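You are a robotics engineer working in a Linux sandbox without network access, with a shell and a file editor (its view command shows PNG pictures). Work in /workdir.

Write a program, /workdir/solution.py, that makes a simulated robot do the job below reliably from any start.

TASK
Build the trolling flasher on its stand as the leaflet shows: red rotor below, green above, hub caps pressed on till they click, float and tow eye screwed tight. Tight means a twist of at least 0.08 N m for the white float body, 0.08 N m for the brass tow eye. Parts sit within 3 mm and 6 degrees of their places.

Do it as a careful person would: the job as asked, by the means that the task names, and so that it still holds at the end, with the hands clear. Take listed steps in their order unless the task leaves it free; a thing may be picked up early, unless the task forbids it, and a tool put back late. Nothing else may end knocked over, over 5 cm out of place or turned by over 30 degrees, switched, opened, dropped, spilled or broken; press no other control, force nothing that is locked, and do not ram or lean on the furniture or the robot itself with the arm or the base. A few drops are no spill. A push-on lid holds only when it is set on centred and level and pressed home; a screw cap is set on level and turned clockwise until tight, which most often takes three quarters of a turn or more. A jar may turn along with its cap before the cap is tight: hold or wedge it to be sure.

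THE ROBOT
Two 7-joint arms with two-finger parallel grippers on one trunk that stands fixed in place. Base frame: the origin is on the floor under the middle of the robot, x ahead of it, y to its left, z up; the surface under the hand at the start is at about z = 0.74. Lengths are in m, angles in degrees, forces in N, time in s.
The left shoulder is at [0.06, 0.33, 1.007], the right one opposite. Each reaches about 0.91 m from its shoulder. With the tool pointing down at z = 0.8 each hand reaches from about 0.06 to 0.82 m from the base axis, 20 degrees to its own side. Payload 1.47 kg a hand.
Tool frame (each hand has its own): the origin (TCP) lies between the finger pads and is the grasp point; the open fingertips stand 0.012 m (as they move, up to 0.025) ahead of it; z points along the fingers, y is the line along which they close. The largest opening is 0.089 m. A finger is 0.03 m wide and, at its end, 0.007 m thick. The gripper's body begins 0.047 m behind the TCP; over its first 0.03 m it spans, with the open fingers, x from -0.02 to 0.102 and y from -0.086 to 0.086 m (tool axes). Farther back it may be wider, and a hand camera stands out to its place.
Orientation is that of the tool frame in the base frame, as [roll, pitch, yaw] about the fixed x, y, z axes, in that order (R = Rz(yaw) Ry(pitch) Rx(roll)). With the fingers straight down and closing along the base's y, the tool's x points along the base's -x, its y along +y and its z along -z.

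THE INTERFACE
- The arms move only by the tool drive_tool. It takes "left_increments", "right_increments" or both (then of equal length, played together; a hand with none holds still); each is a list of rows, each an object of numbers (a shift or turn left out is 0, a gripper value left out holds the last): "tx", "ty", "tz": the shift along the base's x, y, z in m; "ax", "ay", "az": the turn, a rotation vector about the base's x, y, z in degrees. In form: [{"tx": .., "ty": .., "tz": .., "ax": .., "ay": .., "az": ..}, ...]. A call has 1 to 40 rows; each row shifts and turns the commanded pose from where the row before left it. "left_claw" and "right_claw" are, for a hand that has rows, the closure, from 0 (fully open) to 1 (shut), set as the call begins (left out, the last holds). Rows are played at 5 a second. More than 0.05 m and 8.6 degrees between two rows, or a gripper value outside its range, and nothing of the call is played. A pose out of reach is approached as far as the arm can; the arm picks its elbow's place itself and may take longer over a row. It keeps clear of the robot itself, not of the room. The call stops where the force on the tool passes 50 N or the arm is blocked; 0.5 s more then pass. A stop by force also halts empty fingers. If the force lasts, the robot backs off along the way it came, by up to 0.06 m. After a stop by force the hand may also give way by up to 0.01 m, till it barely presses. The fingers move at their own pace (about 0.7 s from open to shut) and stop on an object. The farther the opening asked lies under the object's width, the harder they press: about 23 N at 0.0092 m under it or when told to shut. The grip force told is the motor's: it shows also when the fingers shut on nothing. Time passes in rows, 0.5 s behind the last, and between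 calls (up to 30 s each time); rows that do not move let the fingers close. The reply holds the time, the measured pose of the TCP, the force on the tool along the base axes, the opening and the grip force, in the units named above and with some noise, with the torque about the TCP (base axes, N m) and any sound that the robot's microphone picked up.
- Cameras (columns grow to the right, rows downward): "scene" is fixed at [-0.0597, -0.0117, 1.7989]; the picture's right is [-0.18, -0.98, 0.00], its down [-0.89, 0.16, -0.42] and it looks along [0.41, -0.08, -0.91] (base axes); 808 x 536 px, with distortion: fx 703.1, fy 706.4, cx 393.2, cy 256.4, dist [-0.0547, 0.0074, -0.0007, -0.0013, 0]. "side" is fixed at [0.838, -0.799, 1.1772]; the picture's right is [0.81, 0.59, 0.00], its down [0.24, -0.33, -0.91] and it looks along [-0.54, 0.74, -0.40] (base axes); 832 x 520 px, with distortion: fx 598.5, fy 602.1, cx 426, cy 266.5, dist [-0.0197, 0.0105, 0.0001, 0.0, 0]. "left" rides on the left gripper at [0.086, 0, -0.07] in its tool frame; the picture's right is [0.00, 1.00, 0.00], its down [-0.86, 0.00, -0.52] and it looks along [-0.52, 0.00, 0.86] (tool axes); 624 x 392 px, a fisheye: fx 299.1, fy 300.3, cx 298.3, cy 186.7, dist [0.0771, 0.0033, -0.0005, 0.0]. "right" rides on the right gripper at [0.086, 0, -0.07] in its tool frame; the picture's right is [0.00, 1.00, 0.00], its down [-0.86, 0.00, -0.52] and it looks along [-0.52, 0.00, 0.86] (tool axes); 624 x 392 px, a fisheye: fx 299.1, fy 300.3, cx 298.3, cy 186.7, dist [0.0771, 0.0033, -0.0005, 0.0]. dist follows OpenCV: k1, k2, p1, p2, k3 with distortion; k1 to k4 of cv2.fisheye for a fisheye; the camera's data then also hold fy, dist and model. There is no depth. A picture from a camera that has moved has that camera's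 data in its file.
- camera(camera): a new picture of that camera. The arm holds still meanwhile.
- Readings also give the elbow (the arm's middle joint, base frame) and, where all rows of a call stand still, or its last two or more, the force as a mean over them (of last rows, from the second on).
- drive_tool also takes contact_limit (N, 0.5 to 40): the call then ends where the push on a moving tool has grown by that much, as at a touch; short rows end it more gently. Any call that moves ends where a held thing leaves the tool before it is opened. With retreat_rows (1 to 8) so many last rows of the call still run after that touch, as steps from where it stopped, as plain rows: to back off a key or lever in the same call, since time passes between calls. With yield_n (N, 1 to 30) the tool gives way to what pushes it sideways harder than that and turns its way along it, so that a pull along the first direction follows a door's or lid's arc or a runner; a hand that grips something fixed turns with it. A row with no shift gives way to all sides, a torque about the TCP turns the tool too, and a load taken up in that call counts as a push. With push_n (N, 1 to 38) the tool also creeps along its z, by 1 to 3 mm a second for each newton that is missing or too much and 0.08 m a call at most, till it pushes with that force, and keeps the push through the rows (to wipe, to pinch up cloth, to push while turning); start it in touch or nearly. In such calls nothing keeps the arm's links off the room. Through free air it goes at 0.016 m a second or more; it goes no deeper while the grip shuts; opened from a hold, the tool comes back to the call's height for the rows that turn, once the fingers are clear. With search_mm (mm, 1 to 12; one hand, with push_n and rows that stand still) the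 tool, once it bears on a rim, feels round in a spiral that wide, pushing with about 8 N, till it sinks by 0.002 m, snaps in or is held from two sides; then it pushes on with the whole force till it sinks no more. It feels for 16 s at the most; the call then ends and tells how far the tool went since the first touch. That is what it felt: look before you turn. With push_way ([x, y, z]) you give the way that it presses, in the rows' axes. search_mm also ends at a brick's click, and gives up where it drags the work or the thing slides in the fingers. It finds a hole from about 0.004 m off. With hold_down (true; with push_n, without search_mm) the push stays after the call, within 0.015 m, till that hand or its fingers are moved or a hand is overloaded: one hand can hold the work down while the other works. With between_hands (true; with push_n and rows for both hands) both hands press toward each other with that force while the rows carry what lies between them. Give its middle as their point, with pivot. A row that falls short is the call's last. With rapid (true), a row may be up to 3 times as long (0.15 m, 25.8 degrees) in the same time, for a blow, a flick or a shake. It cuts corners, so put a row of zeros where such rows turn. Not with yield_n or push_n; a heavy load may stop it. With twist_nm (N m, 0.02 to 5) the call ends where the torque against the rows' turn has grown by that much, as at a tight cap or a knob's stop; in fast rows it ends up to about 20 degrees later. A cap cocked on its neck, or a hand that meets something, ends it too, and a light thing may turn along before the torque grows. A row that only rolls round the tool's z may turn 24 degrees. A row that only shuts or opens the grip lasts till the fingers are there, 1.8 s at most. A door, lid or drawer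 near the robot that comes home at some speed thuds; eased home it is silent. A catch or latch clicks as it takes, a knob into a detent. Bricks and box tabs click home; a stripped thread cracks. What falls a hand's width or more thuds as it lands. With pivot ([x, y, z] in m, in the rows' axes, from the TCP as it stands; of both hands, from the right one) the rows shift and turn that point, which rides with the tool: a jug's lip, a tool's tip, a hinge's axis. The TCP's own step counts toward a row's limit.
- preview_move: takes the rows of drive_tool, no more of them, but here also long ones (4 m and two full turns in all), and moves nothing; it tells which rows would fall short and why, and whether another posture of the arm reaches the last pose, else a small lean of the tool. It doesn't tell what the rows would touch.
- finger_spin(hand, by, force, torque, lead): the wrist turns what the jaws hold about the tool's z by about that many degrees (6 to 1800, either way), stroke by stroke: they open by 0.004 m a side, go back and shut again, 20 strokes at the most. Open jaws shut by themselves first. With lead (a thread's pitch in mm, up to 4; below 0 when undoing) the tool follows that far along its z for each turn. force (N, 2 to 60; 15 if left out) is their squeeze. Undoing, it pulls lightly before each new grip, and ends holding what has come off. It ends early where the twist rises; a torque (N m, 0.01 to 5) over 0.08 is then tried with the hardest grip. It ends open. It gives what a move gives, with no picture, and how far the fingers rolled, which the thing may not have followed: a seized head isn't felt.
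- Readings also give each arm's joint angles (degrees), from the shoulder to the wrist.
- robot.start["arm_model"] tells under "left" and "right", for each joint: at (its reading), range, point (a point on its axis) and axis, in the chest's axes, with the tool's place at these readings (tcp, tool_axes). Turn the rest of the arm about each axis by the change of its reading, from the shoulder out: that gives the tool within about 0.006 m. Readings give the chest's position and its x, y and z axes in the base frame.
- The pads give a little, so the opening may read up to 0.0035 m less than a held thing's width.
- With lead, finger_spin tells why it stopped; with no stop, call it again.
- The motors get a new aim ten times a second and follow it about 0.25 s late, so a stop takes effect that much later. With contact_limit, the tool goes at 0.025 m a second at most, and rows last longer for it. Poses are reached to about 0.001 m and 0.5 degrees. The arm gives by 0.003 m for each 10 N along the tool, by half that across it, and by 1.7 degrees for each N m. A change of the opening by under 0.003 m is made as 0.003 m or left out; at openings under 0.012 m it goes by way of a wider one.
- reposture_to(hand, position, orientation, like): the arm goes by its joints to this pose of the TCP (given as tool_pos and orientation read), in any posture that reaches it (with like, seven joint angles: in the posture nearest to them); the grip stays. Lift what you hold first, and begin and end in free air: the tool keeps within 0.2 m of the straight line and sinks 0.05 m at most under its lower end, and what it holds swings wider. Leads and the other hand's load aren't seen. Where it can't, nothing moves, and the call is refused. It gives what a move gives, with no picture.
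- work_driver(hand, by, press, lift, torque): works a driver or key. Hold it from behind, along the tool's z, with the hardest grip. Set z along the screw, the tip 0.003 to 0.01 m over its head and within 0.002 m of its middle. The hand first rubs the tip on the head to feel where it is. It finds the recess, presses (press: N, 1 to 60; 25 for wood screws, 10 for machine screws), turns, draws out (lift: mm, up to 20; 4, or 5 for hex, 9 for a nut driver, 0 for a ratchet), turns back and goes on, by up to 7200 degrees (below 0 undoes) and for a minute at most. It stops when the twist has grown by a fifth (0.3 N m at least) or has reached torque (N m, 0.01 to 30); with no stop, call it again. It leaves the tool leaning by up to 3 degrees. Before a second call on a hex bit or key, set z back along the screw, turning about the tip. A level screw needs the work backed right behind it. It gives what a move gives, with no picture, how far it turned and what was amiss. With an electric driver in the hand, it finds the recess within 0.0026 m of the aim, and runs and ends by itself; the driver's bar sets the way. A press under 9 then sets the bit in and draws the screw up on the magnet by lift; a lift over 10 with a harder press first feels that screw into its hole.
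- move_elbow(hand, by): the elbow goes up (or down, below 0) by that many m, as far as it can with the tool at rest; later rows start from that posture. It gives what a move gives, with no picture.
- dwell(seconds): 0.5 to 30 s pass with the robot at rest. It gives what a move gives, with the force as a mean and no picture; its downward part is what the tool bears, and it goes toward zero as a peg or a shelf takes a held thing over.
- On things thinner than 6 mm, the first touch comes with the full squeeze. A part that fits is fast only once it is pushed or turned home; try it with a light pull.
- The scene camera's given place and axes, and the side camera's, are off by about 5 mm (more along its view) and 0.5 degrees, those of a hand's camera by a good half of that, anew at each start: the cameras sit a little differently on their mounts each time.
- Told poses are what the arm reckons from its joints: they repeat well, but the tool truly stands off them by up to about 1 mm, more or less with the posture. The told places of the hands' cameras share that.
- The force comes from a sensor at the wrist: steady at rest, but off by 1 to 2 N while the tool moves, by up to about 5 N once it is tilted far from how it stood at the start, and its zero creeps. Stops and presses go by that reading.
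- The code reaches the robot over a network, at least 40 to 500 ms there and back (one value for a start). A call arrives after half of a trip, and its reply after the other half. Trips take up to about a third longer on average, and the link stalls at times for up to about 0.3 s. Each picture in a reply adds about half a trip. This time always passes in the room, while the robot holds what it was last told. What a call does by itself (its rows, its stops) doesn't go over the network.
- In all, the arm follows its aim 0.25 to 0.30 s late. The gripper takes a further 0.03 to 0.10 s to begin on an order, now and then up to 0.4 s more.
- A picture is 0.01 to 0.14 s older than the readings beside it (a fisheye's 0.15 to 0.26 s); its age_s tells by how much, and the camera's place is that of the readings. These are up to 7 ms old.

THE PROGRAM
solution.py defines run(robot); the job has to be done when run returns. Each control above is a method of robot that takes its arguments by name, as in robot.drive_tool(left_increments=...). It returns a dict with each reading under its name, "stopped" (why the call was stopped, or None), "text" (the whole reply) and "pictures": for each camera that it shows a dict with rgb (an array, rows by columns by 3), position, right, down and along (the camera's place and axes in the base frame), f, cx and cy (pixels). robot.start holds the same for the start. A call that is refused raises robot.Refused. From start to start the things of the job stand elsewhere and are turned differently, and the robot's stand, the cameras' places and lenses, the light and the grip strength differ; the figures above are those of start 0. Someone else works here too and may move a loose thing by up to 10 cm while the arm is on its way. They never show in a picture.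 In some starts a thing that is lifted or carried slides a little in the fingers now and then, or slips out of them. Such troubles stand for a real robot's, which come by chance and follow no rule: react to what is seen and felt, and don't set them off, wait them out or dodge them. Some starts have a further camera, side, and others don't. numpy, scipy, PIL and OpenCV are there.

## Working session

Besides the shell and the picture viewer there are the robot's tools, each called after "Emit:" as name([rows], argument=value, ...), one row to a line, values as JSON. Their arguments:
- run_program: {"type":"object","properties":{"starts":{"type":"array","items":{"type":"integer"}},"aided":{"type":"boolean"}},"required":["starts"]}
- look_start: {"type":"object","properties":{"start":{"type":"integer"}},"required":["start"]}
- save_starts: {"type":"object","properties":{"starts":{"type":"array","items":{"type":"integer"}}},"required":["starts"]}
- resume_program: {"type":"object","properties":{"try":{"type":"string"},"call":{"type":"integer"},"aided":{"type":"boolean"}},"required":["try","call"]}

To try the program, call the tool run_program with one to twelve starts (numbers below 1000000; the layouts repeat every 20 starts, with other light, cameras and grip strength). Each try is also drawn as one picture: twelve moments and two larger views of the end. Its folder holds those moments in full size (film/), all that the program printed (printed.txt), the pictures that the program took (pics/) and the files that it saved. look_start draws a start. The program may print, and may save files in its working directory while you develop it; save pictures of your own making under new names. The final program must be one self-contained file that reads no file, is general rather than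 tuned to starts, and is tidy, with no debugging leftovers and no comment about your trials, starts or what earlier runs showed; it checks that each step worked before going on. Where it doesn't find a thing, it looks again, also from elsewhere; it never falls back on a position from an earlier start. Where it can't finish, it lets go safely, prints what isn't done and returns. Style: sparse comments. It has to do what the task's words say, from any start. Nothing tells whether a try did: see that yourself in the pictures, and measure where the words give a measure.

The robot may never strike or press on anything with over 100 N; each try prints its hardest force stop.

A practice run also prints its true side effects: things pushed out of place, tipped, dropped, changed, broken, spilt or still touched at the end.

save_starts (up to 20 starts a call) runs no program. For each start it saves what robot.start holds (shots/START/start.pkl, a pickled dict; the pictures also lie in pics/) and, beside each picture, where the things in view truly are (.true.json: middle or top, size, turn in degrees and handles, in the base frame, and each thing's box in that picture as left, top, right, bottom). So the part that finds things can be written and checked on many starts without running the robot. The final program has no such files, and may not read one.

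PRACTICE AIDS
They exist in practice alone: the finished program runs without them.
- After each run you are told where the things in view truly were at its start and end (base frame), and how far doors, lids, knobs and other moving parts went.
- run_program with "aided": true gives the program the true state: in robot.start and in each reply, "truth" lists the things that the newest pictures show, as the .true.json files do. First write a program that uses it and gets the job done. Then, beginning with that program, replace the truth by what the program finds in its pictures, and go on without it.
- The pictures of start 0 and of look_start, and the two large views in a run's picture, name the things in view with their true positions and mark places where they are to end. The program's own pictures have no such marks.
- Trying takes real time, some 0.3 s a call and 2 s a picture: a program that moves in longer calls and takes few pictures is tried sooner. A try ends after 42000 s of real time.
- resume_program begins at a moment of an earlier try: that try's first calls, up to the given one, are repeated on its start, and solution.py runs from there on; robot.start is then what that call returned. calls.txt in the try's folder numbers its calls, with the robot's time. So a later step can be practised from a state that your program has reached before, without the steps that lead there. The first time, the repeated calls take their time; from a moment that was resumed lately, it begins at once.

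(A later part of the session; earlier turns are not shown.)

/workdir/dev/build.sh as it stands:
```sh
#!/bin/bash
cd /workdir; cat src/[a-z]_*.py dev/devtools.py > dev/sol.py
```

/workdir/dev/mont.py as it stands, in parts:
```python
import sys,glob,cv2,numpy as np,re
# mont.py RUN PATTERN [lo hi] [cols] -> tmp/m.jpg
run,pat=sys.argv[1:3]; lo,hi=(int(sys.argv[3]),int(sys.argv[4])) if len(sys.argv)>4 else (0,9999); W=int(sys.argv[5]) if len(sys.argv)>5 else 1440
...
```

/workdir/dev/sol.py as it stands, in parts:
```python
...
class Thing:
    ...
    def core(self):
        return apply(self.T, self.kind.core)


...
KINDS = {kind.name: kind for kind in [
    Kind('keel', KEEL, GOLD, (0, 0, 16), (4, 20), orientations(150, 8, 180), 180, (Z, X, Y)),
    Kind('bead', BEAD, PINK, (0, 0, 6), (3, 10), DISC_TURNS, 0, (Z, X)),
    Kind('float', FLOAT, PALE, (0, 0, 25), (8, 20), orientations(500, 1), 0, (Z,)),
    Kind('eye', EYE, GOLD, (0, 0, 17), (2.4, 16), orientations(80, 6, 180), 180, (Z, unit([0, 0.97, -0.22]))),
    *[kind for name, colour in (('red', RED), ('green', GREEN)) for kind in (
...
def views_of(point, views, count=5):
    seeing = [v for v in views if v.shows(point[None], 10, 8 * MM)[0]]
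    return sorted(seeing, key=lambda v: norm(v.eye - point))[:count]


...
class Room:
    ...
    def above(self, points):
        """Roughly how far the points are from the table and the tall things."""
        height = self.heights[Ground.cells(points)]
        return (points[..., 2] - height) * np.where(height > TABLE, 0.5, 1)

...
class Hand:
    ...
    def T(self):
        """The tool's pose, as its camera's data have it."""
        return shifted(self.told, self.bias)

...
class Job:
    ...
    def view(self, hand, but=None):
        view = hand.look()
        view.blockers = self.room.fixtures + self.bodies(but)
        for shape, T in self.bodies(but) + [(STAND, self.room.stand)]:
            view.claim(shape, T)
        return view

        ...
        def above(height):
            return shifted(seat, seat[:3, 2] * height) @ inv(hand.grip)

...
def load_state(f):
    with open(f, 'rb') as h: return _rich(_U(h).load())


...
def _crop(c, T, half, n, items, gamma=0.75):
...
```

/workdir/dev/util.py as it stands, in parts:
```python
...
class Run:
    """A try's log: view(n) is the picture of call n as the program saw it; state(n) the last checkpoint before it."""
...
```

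```bash
cd /workdir; cut -c1-230 runs/011_start5/notes.txt | head -75; tail -22 runs/011_start5/notes.txt | cut -c1-260; ls runs/011_start5/state*; ls runs/011_start2/state*
```

```text
[30 t35 c26] survey [ 0.52 -0. ] 89.91 [('green hub', [411, -350, 759], 0, 3030), ('green cap', [390, -265, 754], 0, 1945), ('red cap', [440, 304, 754], 0, 1923), ('red cap', [375, 306, 760], 180, 1515), ('red vane', [521, 320, 76
[30 t35 c26] ======== step 0 keel
[35 t66 c28] examined keel flat 764.85 moved [-0.76 -0.98 0.06] tilt 0.17 0.06 ((0.83), (0.53))
[35 t66 c28] plan 0.31 left width 12 q 0.31 lean 0.06 hand over False
[37 t68 c28] last look [ 0.06 0.18 -0.01] 0.11 ((0.76), (0.79))
[39 t72 c28] at grasp [-0.03 0.37 -0.32] [0.1 0.1 0.2]
[40 t74 c28] shut 12.0 of 12 [-0.2 0. 0.2] 27.9
[42 t74 c28] grip left [-1.74 -0.03 1.88] [ 0.39 -0.56 0.29] judge 0.4 0.85 opening 12.0
[47 t84 c29] sight [-0.31 0.1 0. ] [ 0.04 -0.02 0.05] apart [1.36 0.1 0.46] ((0.97), (0.63))
[47 t84 c29] grip left [ 1.65 -0.12 -2.1 ] [ 0.07 -0.16 0.09] judge 0.91 0.74 opening 12.0
[50 t85 c29] sight [-0.99 0.12 -0.14] [ 0.04 -0.03 -0.01] apart [1.83 0.2 0.87] ((0.97), (0.56))
[50 t85 c29] grip left [-0.25 0.02 0.42] [-0.07 0.35 -0.03] judge 0.91 0.72 opening 12.0
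[54 t89 c29] before descent [-0.33 -0.36 19.55] entry 16.0 lean 0.72
[55 t92 c29] entered [ 0.3 -0.26 9.15] [ 0.2 -0.1 -1.4]
[56 t93 c29] down [ 0.19 -0.15 -0.75] [-0.3 0.4 2. ]
[60 t96 c29] sight [-0.77 0.35 -0.5 ] [0.04 0.03 0.08] apart [ 1.92 -0.03 1.2 ] ((0.96), (0.54))
[60 t96 c29] placed keel [-0.44 -0.06 -1.03] [ 0.06 -0.1 0.46] ((0.92), (0.80))
[60 t96 c29] ======== step 1 bead
[63 t100 c30] making way for left
[67 t107 c31] examined bead flat 316.12 moved [-0.29 -0.42 0.01] tilt 0.01 0.02 ((0.99), (0.71))
[67 t107 c32] plan 1.87 left width 14.8 q 1.87 lean 0.02 hand over False
[69 t111 c32] last look [ 0.22 0.68 -0.03] 0.01 ((0.99), (0.79))
[71 t115 c32] at grasp [-0.65 -0.58 0.21] [ 0.3 -0.1 0. ]
[73 t117 c32] shut 14.9 of 14.8 [ 0.4 -0.2 0.1] 28.1
[75 t118 c32] grip left [-2.58 -0.01 2.02] [-0.1 -2.62 -0.07] judge 0.99 0.61 opening 14.9
[80 t125 c33] sight [ 0.81 -0.68 -1.1 ] [-0.34 0.2 0.11] apart [0.23 0.34 0.74] ((0.87), (0.66))
[80 t125 c33] grip left [ 1.57 -0.02 -1.64] [-0.23 0.3 0.07] judge 0.99 0.65 opening 14.9
[83 t126 c33] sight [ 0.42 -0.71 -1.32] [-0.02 0.25 -0.04] apart [0.69 0.35 0.63] ((0.87), (0.66))
[83 t126 c33] grip left [-0.34 -0.04 0.46] [ 0.02 0.86 -0.02] judge 0.99 0.72 opening 14.9
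[85 t128 c33] before descent [ 0.03 0.18 57.67] entry 55.0 lean 1.36
[86 t131 c33] entered [ 0.06 -0.01 47.67] [-0.1 0.3 -0.1]
[87 t135 c33] down [ 0.48 -0.13 0.57] [-1.2 0.9 3.2]
[91 t137 c33] sight [ 0.28 -1.28 -1.56] [0.35 0.02 0.26] apart [0.78 0.21 0.66] ((0.85), (0.63))
[91 t137 c33] placed bead [0.59 0.17 0.74] [1.27 0.73 0.63] ((0.88), (0.72))
[91 t137 c33] ======== step 2 red hub
[117 t165 c56] survey [ 0.52 -0. ] 89.91 [('green hub', [411, -349, 759], 0, 3101), ('red hub', [372, 302, 759], 25, 2447), ('red cap', [440, 304, 754], 0, 1924), ('green cap', [390, -265, 754], 0, 1854), ('red vane', [521, 320, 7
[117 t165 c56] SETBACK there is no red hub to be had
[117 t165 c56] ======== step 2 red hub
[121 t191 c58] examined red hub free 2153.19 moved [-0.96 -0.17 0.02] tilt 25.39 25.21 ((0.95), (0.75))
[121 t191 c59] plan 1.79 left width 56 q 1.35 lean 8.49 hand over False
[123 t195 c59] last look [-0.29 -0.4 -0.29] 0.11 ((0.99), (0.87))
[125 t199 c59] at grasp [ 0.23 0.69 -0.79] [0.2 0.3 0.1]
[129 t203 c59] shut 56.9 of 56 [0.2 0.3 0.1] 27.8
[131 t204 c59] grip left [ 0.04 0.02 -0.53] [-0.12 0.27 0.14] judge 0.93 0.83 opening 56.9
[135 t210 c59] sight [-0.42 -0.1 -0.39] [-0.12 -0.49 0.02] apart [ 1. -0.42 0.37] ((0.86), (0.60))
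[135 t210 c59] grip left [-0.17 -0.35 0.8 ] [ 0.83 -3.53 1.95] judge 0.85 0.75 opening 56.4
[138 t212 c60] sight [-0.82 0.04 -1.02] [ 0.03 -0.34 0.14] apart [ 1.66 -0.74 0.8 ] ((0.87), (0.64))
[138 t212 c60] grip left [-0.52 -0.13 0.45] [ 0.4 -0.2 0.68] judge 0.83 0.76 opening 56.4
[140 t215 c60] before descent [ 0.02 -0.15 46.42] entry 43.0 lean 26.3
[141 t217 c60] entered [-0.14 -0.25 35.52] [ 0.2 -0.2 -0.5]
[142 t220 c60] stopped left stopped in row 13 (left hand): the force on the tool changed by as much as was asked; the commanded pose now lies on the row's line, as far along as t [ 0. -0.1 0.6]
[142 t220 c60] down [ 0.12 -0.85 1.41] [ 0. -0.1 0.6]
[146 t222 c60] sight [-0.9 -0.74 0.05] [ 0.49 -0.5 -0.49] apart [ 0.77 -0.37 -0.91] ((0.77), (0.54))
[146 t222 c60] placed red hub [ 1.18 -0.02 0.77] [-0.44 0.13 0.48] ((0.96), (0.80))
[146 t222 c60] ======== step 3 red vane
[151 t229 c62] examined red vane seated 907.98 moved [-1.17 -0.18 0.14] tilt 0.75 0.18 ((0.94), (0.64))
[151 t229 c62] plan 2.08 left width 12 q 1.1 lean 19.89 hand over False
[153 t234 c63] last look [-0.47 0.63 0.07] 0.08 ((0.96), (0.67))
[155 t238 c63] at grasp [ 0.65 -0.57 0.23] [ 0.4 -0.2 0.1]
[160 t243 c63] shut 12.0 of 12 [ 0.2 -0.1 0. ] 27.4
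[162 t244 c63] grip left [-0.67 -0.11 0.95] [-0.38 -0.82 0.44] judge 0.97 0.7 opening 12.0
[168 t252 c63] sight [2.44 0.73 0.75] [-0.43 -0.16 0.17] apart [-1.26 -1.42 -0.3 ] ((0.97), (0.80))
[168 t252 c63] grip left [ 0.76 -0.06 -1.25] [ 0.35 0.78 -0.01] judge 0.95 0.67 opening 12.0
[171 t254 c63] sight [2.2 0.3 0.36] [-0.44 -0.47 0.49] apart [-1.05 -0.78 0.2 ] ((0.95), (0.79))
[171 t254 c64] grip left [0.06 0.05 0.32] [ 0.01 0. -0.03] judge 0.96 0.64 opening 12.0
[175 t258 c64] before descent [-0.42 0.07 12.15] entry 10.0 lean 19.51
[176 t260 c64] entered [0.9 0.13 3.44] [ 0.1 -0.3 0. ]
[177 t261 c64] down [ 0.98 -0.21 0.14] [-0.5 0.5 3.5]
[181 t263 c64] sight [1.63 0.29 0.73] [-0.3 -0.13 0.56] apart [-0.92 -0.44 -0.44] ((0.97), (0.76))
[181 t263 c64] placed red vane [-0.26 0.03 0.1 ] [-0.42 0.81 -0.15] ((0.98), (0.68))
[181 t263 c64] ======== step 4 red vane
[187 t272 c65] examined red vane free 888.56 moved [-0.5 -0.13 -0.09] tilt 72.53 73.77 ((0.92), (0.61))
[187 t272 c66] plan 6.08 right width 1 q 1.26 lean 49.96 hand over True
[188 t274 c66] making way for right
[192 t281 c66] last look [ 0.1 -0.17 -0.5 ] 0.75 ((0.99), (0.77))
[337 t468 c77] grip left [-0.94 -0. -0.31] [ 0.13 -0.97 0. ] judge 1.0 0.71 opening 17.5
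[337 t468 c77] making way for left
[343 t478 c78] sight [ 0.53 -0.15 0.19] [-0.2 0.15 0.03] apart [ 0.18 -0.29 0.52] ((0.96), (0.66))
[343 t478 c78] grip left [ 0.77 0.03 -0.84] [0.46 0.6 0.01] judge 0.98 0.69 opening 17.5
[346 t480 c78] sight [-0.13 0.21 -0.71] [-0.1 0.19 0.08] apart [ 0.82 -0.8 1.26] ((0.96), (0.67))
[346 t480 c78] grip left [-0.45 0.05 0.66] [ 0.68 -0.44 -0. ] judge 0.98 0.65 opening 17.5
[350 t484 c78] before descent [ 0.26 -0.27 21.51] entry 19.0 lean 1.84
[351 t486 c78] entered [ 0.26 -0.22 12.71] [ 0.1 -0.5 0.7]
[352 t488 c78] stopped left stopped in row 3 (left hand): the force on the tool changed by as much as was asked; the commanded pose now lies on the row's line, as far along as th [ 0. -0.2 0.6]
[352 t488 c78] down [ 0.84 -0.05 12.41] [ 0. -0.2 0.6]
[353 t493 c78] stopped left stopped in row 2 (left hand): it sank and bears again, or is held from two sides; the commanded pose is now the measured one [ 0. -0.4 0.9]
[353 t493 c78] searched [-0.03 -0.38 1.5 ] [ 0. -0.4 0.9] stopped in row 2 (left hand): it sank and bears again, or is held from two sides; the commanded pose is now the measured one d in row 2 (left hand): it sank and bears again, or is held from two sides; t
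[354 t494 c78] down [ 1.26 -0.13 1.21] [-0.9 0.6 6.2]
[355 t497 c78] pressed [2.93 0.46 0.11] [-5.8  4.8 24.3] , 1.0]]
heard: snap ["left joints allow a turn about the tool's z of", 'chest position', 'chest axes', 'heard', 'truth', 'pictures']
[357 t500 c78] SETBACK the left arm was held up
[357 t500 c78] ======== step 7 red cap
[383 t526 c93] survey [ 0.52 -0. ] 89.91 [('green hub', [411, -349, 759], 0, 3197), ('green cap', [390, -265, 754], 0, 1895), ('green vane', [491, -361, 766], 20, 1208), ('float', [463, -100, 755], 90, 1120), ('green vane', [521, -281, 768], 0, 1112), ('green 
[383 t526 c93] SETBACK there is no red cap to be had
[383 t526 c93] ======== step 7 red cap
[408 t562 c106] survey [ 0.52 -0. ] 89.91 [('green hub', [410, -349, 759], 0, 3104), ('green cap', [389, -265, 754], 0, 1948), ('green vane', [521, -281, 768], 1, 1244), ('green vane', [491, -361, 766], 20, 1131), ('float', [462, -100, 755], 90, 1124), ('green
[408 t562 c106] SETBACK there is no red cap to be had
runs/011_start5/state_0030.pkl
runs/011_start5/state_0060.pkl
runs/011_start5/state_0091.pkl
runs/011_start5/state_0117.pkl
runs/011_start5/state_0146.pkl
runs/011_start5/state_0181.pkl
runs/011_start5/state_0228.pkl
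runs/011_start5/state_0277.pkl
runs/011_start5/state_0325.pkl
runs/011_start5/state_0357.pkl
runs/011_start5/state_0383.pkl
runs/011_start2/state_0030.pkl
runs/011_start2/state_0062.pkl
runs/011_start2/state_0093.pkl
runs/011_start2/state_0128.pkl
runs/011_start2/state_0160.pkl
runs/011_start2/state_0190.pkl
runs/011_start2/state_0224.pkl
runs/011_start2/state_0257.pkl
runs/011_start2/state_0287.pkl
runs/011_start2/state_0313.pkl
```

View /workdir/runs/011_start5/film.png

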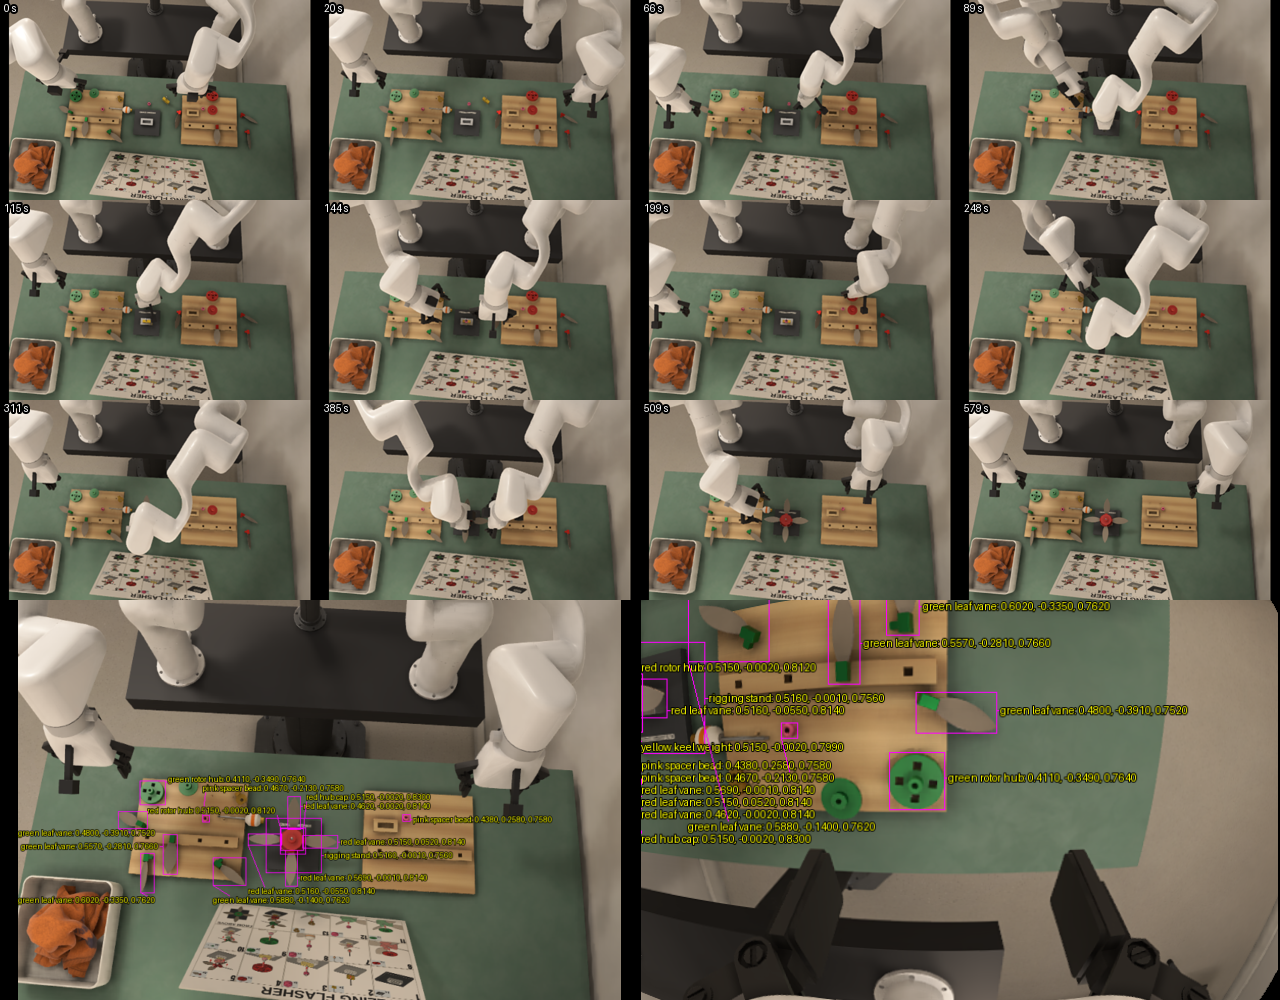

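```bash
cd /workdir; grep -h "shut" runs/01[01]_start*/notes.txt | awk '{print $5,$7,$NF}' | tr '\n' ';'; echo; export OMP_NUM_THREADS=1; python - <<'E'
import sys; sys.path.insert(0,'dev')
from util import *
r=Run('011_start5')
print(set(x[2]['stopped'] for x in r.L if isinstance(x[2],dict) and x[2].get('stopped')))
x=r.L[355][2]; print(x['text'][:1500])
print(r.L[0][2]['arm_model']['left']['range'])
m=np.array([x[2]['left_moment'] for x in r.L if isinstance(x[2],dict) and 'left_moment' in x[2]]); print(np.percentile(abs(m[:,2]),[50,90,99]), m[150:200,2])
print([t for t in x['truth']][:2])
E
cat tmp/p2.py
```

```text
11.9 12 27.9;12.0 12 28.5;13.9 14.8 27.7;56.9 56 27.3;12.0 12 28.3;1.2 1 24.5;12.0 12 27.7;1.2 1 23.5;12.0 12 28.3;1.2 1 23.6;12.0 12 28.1;11.9 12 27.7;14.5 14.8 28.1;56.8 56 27.0;11.9 12 27.9;11.9 12 28.1;11.9 12 27.7;11.9 12 27.6;17.5 17.4 28.0;12.1 12 28.1;12.0 12 27.9;14.9 14.8 28.1;56.9 56 27.8;12.0 12 27.4;1.2 1 23.4;12.0 12 28.2;1.2 1 23.9;12.0 12 27.8;1.2 1 23.1;12.0 12 27.3;17.5 17.4 28.5;
{"stopped in row 3 (left hand): the force on the tool changed by as much as was asked; the commanded pose now lies on the row's line, as far along as the tool got", 'stopped in row 2 (left hand): it sank and bears again, or is held from two sides; the commanded pose is now the measured one', "stopped in row 13 (left hand): the force on the tool changed by as much as was asked; the commanded pose now lies on the row's line, as far along as the tool got"}
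time: 497.2
left_tool_pos: [0.5183, -0.0004, 0.8524]
left_orientation: [178.9, -1.1, -30.0]
left_wrist_force: [-5.8, 4.8, 24.3]
left_moment: [0.34, 0.4, -0.01]
left_opening: 0.0175
left_grasp_force: 27.9
left_joint angles: [33.7, 24.5, 2.0, 104.5, 0.2, 49.9, 5.4]
left_elbow: [0.2, 0.2348, 1.2521]
right_tool_pos: [0.4879, -0.1013, 0.8879]
right_orientation: [-179.8, 37.0, -104.9]
right_wrist_force: [0.3, -0.1, 0.2]
right_moment: [0.01, 0.07, -0.02]
right_opening: 0.0888
right_grasp_force: 0.0
right_joint angles: [15.7, 0.9, 4.6, 137.2, 60.7, 34.1, 75.6]
right_elbow: [0.114, -0.311, 1.2991]
left joints allow a turn about the tool's z of: [210.0, -200.0]
chest position: [-0.0005, 0.0, 1.007]
chest axes: [[1.0, 0.0, 0.0006], [0.0, 1.0, -0.0001], [-0.0006, 0.0001, 1.0]]
heard: snap
[[-175.0, 175.0], [-116.0, 118.0], [-175.0, 175.0], [-3.0, 181.0], [-175.0, 175.0], [-95.0, 178.0], [-175.0, 175.0]]
[0.01 0.03 0.06] [-0.07 -0.05 -0.05 -0.05 -0.05 -0.06 -0.07 -0.04  0.    0.01  0.01  0.01  0.01  0.01  0.    0.01  0.   -0.02 -0.01 -0.01 -0.01 -0.01  0.   -0.01 -0.02 -0.03 -0.02 -0.02
 -0.02 -0.02 -0.02 -0.02 -0.02 -0.01 -0.01 -0.02 -0.03 -0.04 -0.03 -0.04 -0.03 -0.06  0.02 -0.03 -0.03 -0.03 -0.01 -0.02 -0.02 -0.01]
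[{'name': 'rigging stand', 'centre': [0.516, -0.001, 0.756], 'size': [0.12, 0.12, 0.033], 'yaw': -90.0, 'tilt': 0, 'foot_top_z': [0.74, 0.773]}, {'name': 'yellow keel weight', 'centre': [0.517, -0.001, 0.799], 'size': [0.036, 0.012, 0.087], 'yaw': -90.0, 'tilt': 2, 'foot_top_z': [0.756, 0.843]}]
import sys; sys.path.insert(0,'dev')
from util import *
import sol
class FakeRobot:
    def __init__(s,n): s.start=pickle.load(open(f'shots/{n}/start.pkl','rb'))
for s in map(int,sys.argv[1:]):
    room,loose=load_state(f'tmp/world{s}.pkl'); rig=Rig(FakeRobot(s)); tower=Tower(room)
    while tower.wanted.name!='eye': tower.parts.append(Thing(tower.wanted,tower.seats()[0]))
    kind=tower.wanted; G=grasps_of(kind); thing=max([t for t in loose if t.kind is kind],key=lambda t:t.merit); t0=time.process_time()
    sp=Space(room,bodies_of(tower.parts))
    ends={h:Holds(h,G,tower.seats(),sp,True) for h in rig.hands.values()}
    starts={h:Holds(h,G,twins(kind,thing.T),sp,False) for h in rig.hands.values()}
    plan=plan_pick(starts,ends); txt=f'{s} tilt {angle(thing.T[:3,2],Z):.0f} roll {np.degrees(np.arcsin(thing.T[2,0])):.0f} z {thing.core[2]:.3f} '
    for h,st in starts.items():
        ok=[g for g in np.flatnonzero(np.isfinite(st.bound)) if st.exact(g)]; txt+=f'{h.name[0]}:'+str({float(w):sum(G.width[ok]==w) for w in set(G.width[ok])}).replace('np.int64','')+' '
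    if plan: txt+=f'plan c{plan[0]:.1f} w{G.width[plan[2]]} q{G.cost[plan[2]]:.1f} lean {angle((plan[3]@G.T[plan[2]])[:3,2],-Z):.0f} ho {plan[4]}'
    print(txt,f'{time.process_time()-t0:.0f}s')
print(len(G.T),{float(w):int(sum(G.width==w)) for w in set(G.width)},G.sets.sum())
```

```bash
cd /workdir; export OMP_NUM_THREADS=1; dev/build.sh; (python tmp/p2.py 1 3 5 13 > tmp/o1 &) ; python tmp/p2.py 11 17 18 0 2; sleep 3; cat tmp/o1
```

```text
11 tilt 84 roll -39 z 0.749 l:{29.7: (28)} r:{29.7: (22)}  1s
17 tilt 67 roll -25 z 0.754 l:{26.0: (26), 29.7: (42)} r:{26.0: (16), 29.7: (46)}  1s
18 tilt 81 roll -34 z 0.750 l:{29.7: (36)} r:{29.7: (32)}  1s
0 tilt 103 roll 0 z 0.757 l:{26.0: (66), 14.0: (30)} r:{26.0: (50), 14.0: (28)} plan c6.7 w26.0 q2.4 lean 13 ho True 1s
2 tilt 103 roll 0 z 0.745 l:{26.0: (136), 14.0: (26)} r:{26.0: (158), 14.0: (36)} plan c5.2 w14.0 q2.4 lean 2 ho True 2s
12102 {26.0: 1556, 4.0: 2448, 29.7: 2500, 14.0: 5598} 4
1 tilt 82 roll 40 z 0.750 l:{29.7: (28)} r:{29.7: (28)}  1s
3 tilt 103 roll 0 z 0.757 l:{26.0: (16)} r:{26.0: (44)}  1s
5 tilt 99 roll 3 z 0.758 l:{26.0: (52), 29.7: (42)} r:{26.0: (34), 29.7: (58)}  1s
13 tilt 100 roll 0 z 0.745 l:{} r:{}  0s
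12102 {26.0: 1556, 4.0: 2448, 29.7: 2500, 14.0: 5598} 4
```

```bash
cd /workdir; export OMP_NUM_THREADS=1; cat > tmp/q1.py <<'E'
import sys; sys.path.insert(0,'dev')
from util import *
import sol
ims=[]
for s in map(int,sys.argv[2:]):
    room,loose=load_state(f'tmp/world{s}.pkl'); kind=KINDS[sys.argv[1]]
    thing=max([t for t in loose if t.kind is kind],key=lambda t:t.merit)
    r=Run(f'005_start{s}' if s<10 else f'006_start{s}')
    views=[r.view(n) for n in r.cams if r.L[n][1]['camera']!='scene']
    v=views_of(thing.core,views,2)
    im=np.vstack([sol._crop(c,thing.core,0.035,240,[(thing.shape,thing.T)] if k else []) for k,c in enumerate(v)])
    cv2.putText(im,str(s),(2,14),0,0.5,(255,255,255)); ims.append(im)
    print(s,thing.core.round(3),'above',room.above(thing.core[None]).round(3),'axis',thing.T[:3,2].round(2),round(thing.merit))
cv2.imwrite('tmp/m.jpg',np.hstack(ims)[...,::-1])
E
sed -n 1,60p dev/util.py | grep -n "class Run" -A25; python tmp/q1.py eye 1 11 17 18 3 5 13
```

```text
Traceback (most recent call last):
  File "/workdir/tmp/q1.py", line 9, in <module>
    views=[r.view(n) for n in r.cams if r.L[n][1]['camera']!='scene']
                              ^^^^^^
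TypeError: 'method' object is not iterable
```

```bash
cd /workdir; export OMP_NUM_THREADS=1; grep -n "class Run" -A22 dev/util.py; cat tmp/d1.py | head -40
```

```text
76:class Run:
77-    """A try's log: view(n) is the picture of call n as the program saw it; state(n) the last checkpoint before it."""
78-    def __init__(s,name):
79-        s.dir='/workdir/runs/'+name; s.L=readlog(s.dir); s.states=sorted(glob.glob(s.dir+'/state_*.pkl'))
80-    def state(s,n): return load_state(([f for f in s.states if int(f[-8:-4])<=n] or s.states[:1])[-1])
81-    def reading(s,n): return next(x[2] for x in s.L[n::-1] if isinstance(x[2],dict) and 'left_tool_pos' in x[2])
82-    def view(s,n):
83-        h=s.L[n][1]['camera']; st=s.state(n)['hands'][h]; r=s.reading(n); v=View(withrgb(s.L[n][2]['pictures'][h]),st['cast'])
84-        v.tool=v.T@inv(MOUNT); v.T=v.tool@st['mount']; v.name=f'{n} {h}'; o=OTHER[h]
85-        v.hands=gripper(v.tool,r[h+'_opening']/MM+0.8)[:2]+gripper(toolpose(r,o),r[o+'_opening']/MM+0.8); return v
86-    def cams(s,lo,hi): return [n for n in range(lo,min(hi+1,len(s.L))) if s.L[n][0]=='camera' and s.L[n][1]['camera'] in HANDS]
import sys; sys.path.insert(0,'dev')
from util import *
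NAME={'red rotor hub':'red hub','green rotor hub':'green hub','red hub cap':'red cap','red leaf vane':'red vane','green leaf vane':'green vane','pink spacer bead':'bead','yellow keel weight':'keel'}
WANT={'keel':1,'bead':3,'float':1,'eye':1,'red hub':1,'green hub':1,'red cap':1,'green cap':1,'red vane':4,'green vane':4}
for s in map(int,sys.argv[1:]):
    V,truth=surveyviews(s); t0=time.process_time()
    p=loadpic(sorted(glob.glob(surveyrun(s)+'/pics/*scene.png'))[-1]); G=Ground(V+[View(p,colour_cast([p['rgb']]))])
    room=Room(G); room.fit_trays(G.trays(),V); room.stand=fit_flat(STAND,G.stand(),V,(0,90))[1]
    ts=[t for t in truth if t['name']=='rigging stand'][0]
    msg=f"{s} trays {[int(sh is KEEL_TRAY) for sh,T in room.trays]} stand {wrap(heading(room.stand[:3,0])-ts['yaw'],180):.1f}"
    for v in V:
        v.blockers=room.fixtures; v.claim(STAND,room.stand)
    t1=time.process_time()
    things=find_things(list(KINDS.values()),V,room)
    print(msg,f'{t1-t0:.1f}s {time.process_time()-t1:.1f}s',{k:sum(t.kind.name==k for t in things)-n for k,n in WANT.items() if sum(t.kind.name==k for t in things)!=n})
    for t in truth:
        if t['name'] not in NAME: continue
        c=[x for x in things if x.kind.name==NAME[t['name']]]
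        if not c: continue
        x=min(c,key=lambda x:norm(apply(x.T,x.shape.middle)-t['centre'])); e=(apply(x.T,x.shape.middle)-t['centre'])/MM; tl=angle(x.T[:3,2],Z); d=tl-t['tilt']
        if x.kind.name=='bead': d=min(abs(d),abs(180-tl-t['tilt']))
        dy=wrap(heading(x.T[:3,0])-t['yaw'],x.kind.spin) if x.kind.spin and (t['tilt']<10 or x.kind.spin==360) else 0
        if norm(e)>3.5 or abs(d)>6 or abs(dy)>5: print('   BAD',x.kind.name,t['centre'],e,round(tl),t['tilt'],round(dy),round(x.merit),x.lie)
    print("    ",[(t.kind.name,t.core.round(3).tolist(),round(angle(t.T[:3,2],Z)),t.lie,round(t.merit)) for t in things if t.kind.name in ("eye","float")])
    save_state(f'tmp/world{s}.pkl',(room,things))
```

```bash
cd /workdir; export OMP_NUM_THREADS=1; sed -i 's/    r=Run(f.005_start.*//; s/    views=\[r.view.*/    views=surveyviews(s)[0]/' tmp/q1.py; python tmp/q1.py eye 1 11 17 18 3 5 13
```

```text
1 [ 0.268 -0.066  0.75 ] above [0.01] axis [ 0.18 -0.97  0.15] 378
11 [ 0.319 -0.136  0.749] above [0.009] axis [0.2  0.97 0.11] 351
17 [ 0.373 -0.217  0.754] above [0.014] axis [0.59 0.71 0.39] 406
18 [ 0.315 -0.14   0.75 ] above [0.01] axis [0.4  0.9  0.15] 394
3 [ 0.383 -0.159  0.757] above [0.017] axis [-0.67  0.71 -0.22] 737
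5 [ 0.414 -0.135  0.758] above [0.018] axis [ 0.8   0.58 -0.15] 670
13 [ 0.263 -0.276  0.745] above [0.005] axis [-0.39  0.91 -0.17] 510
```

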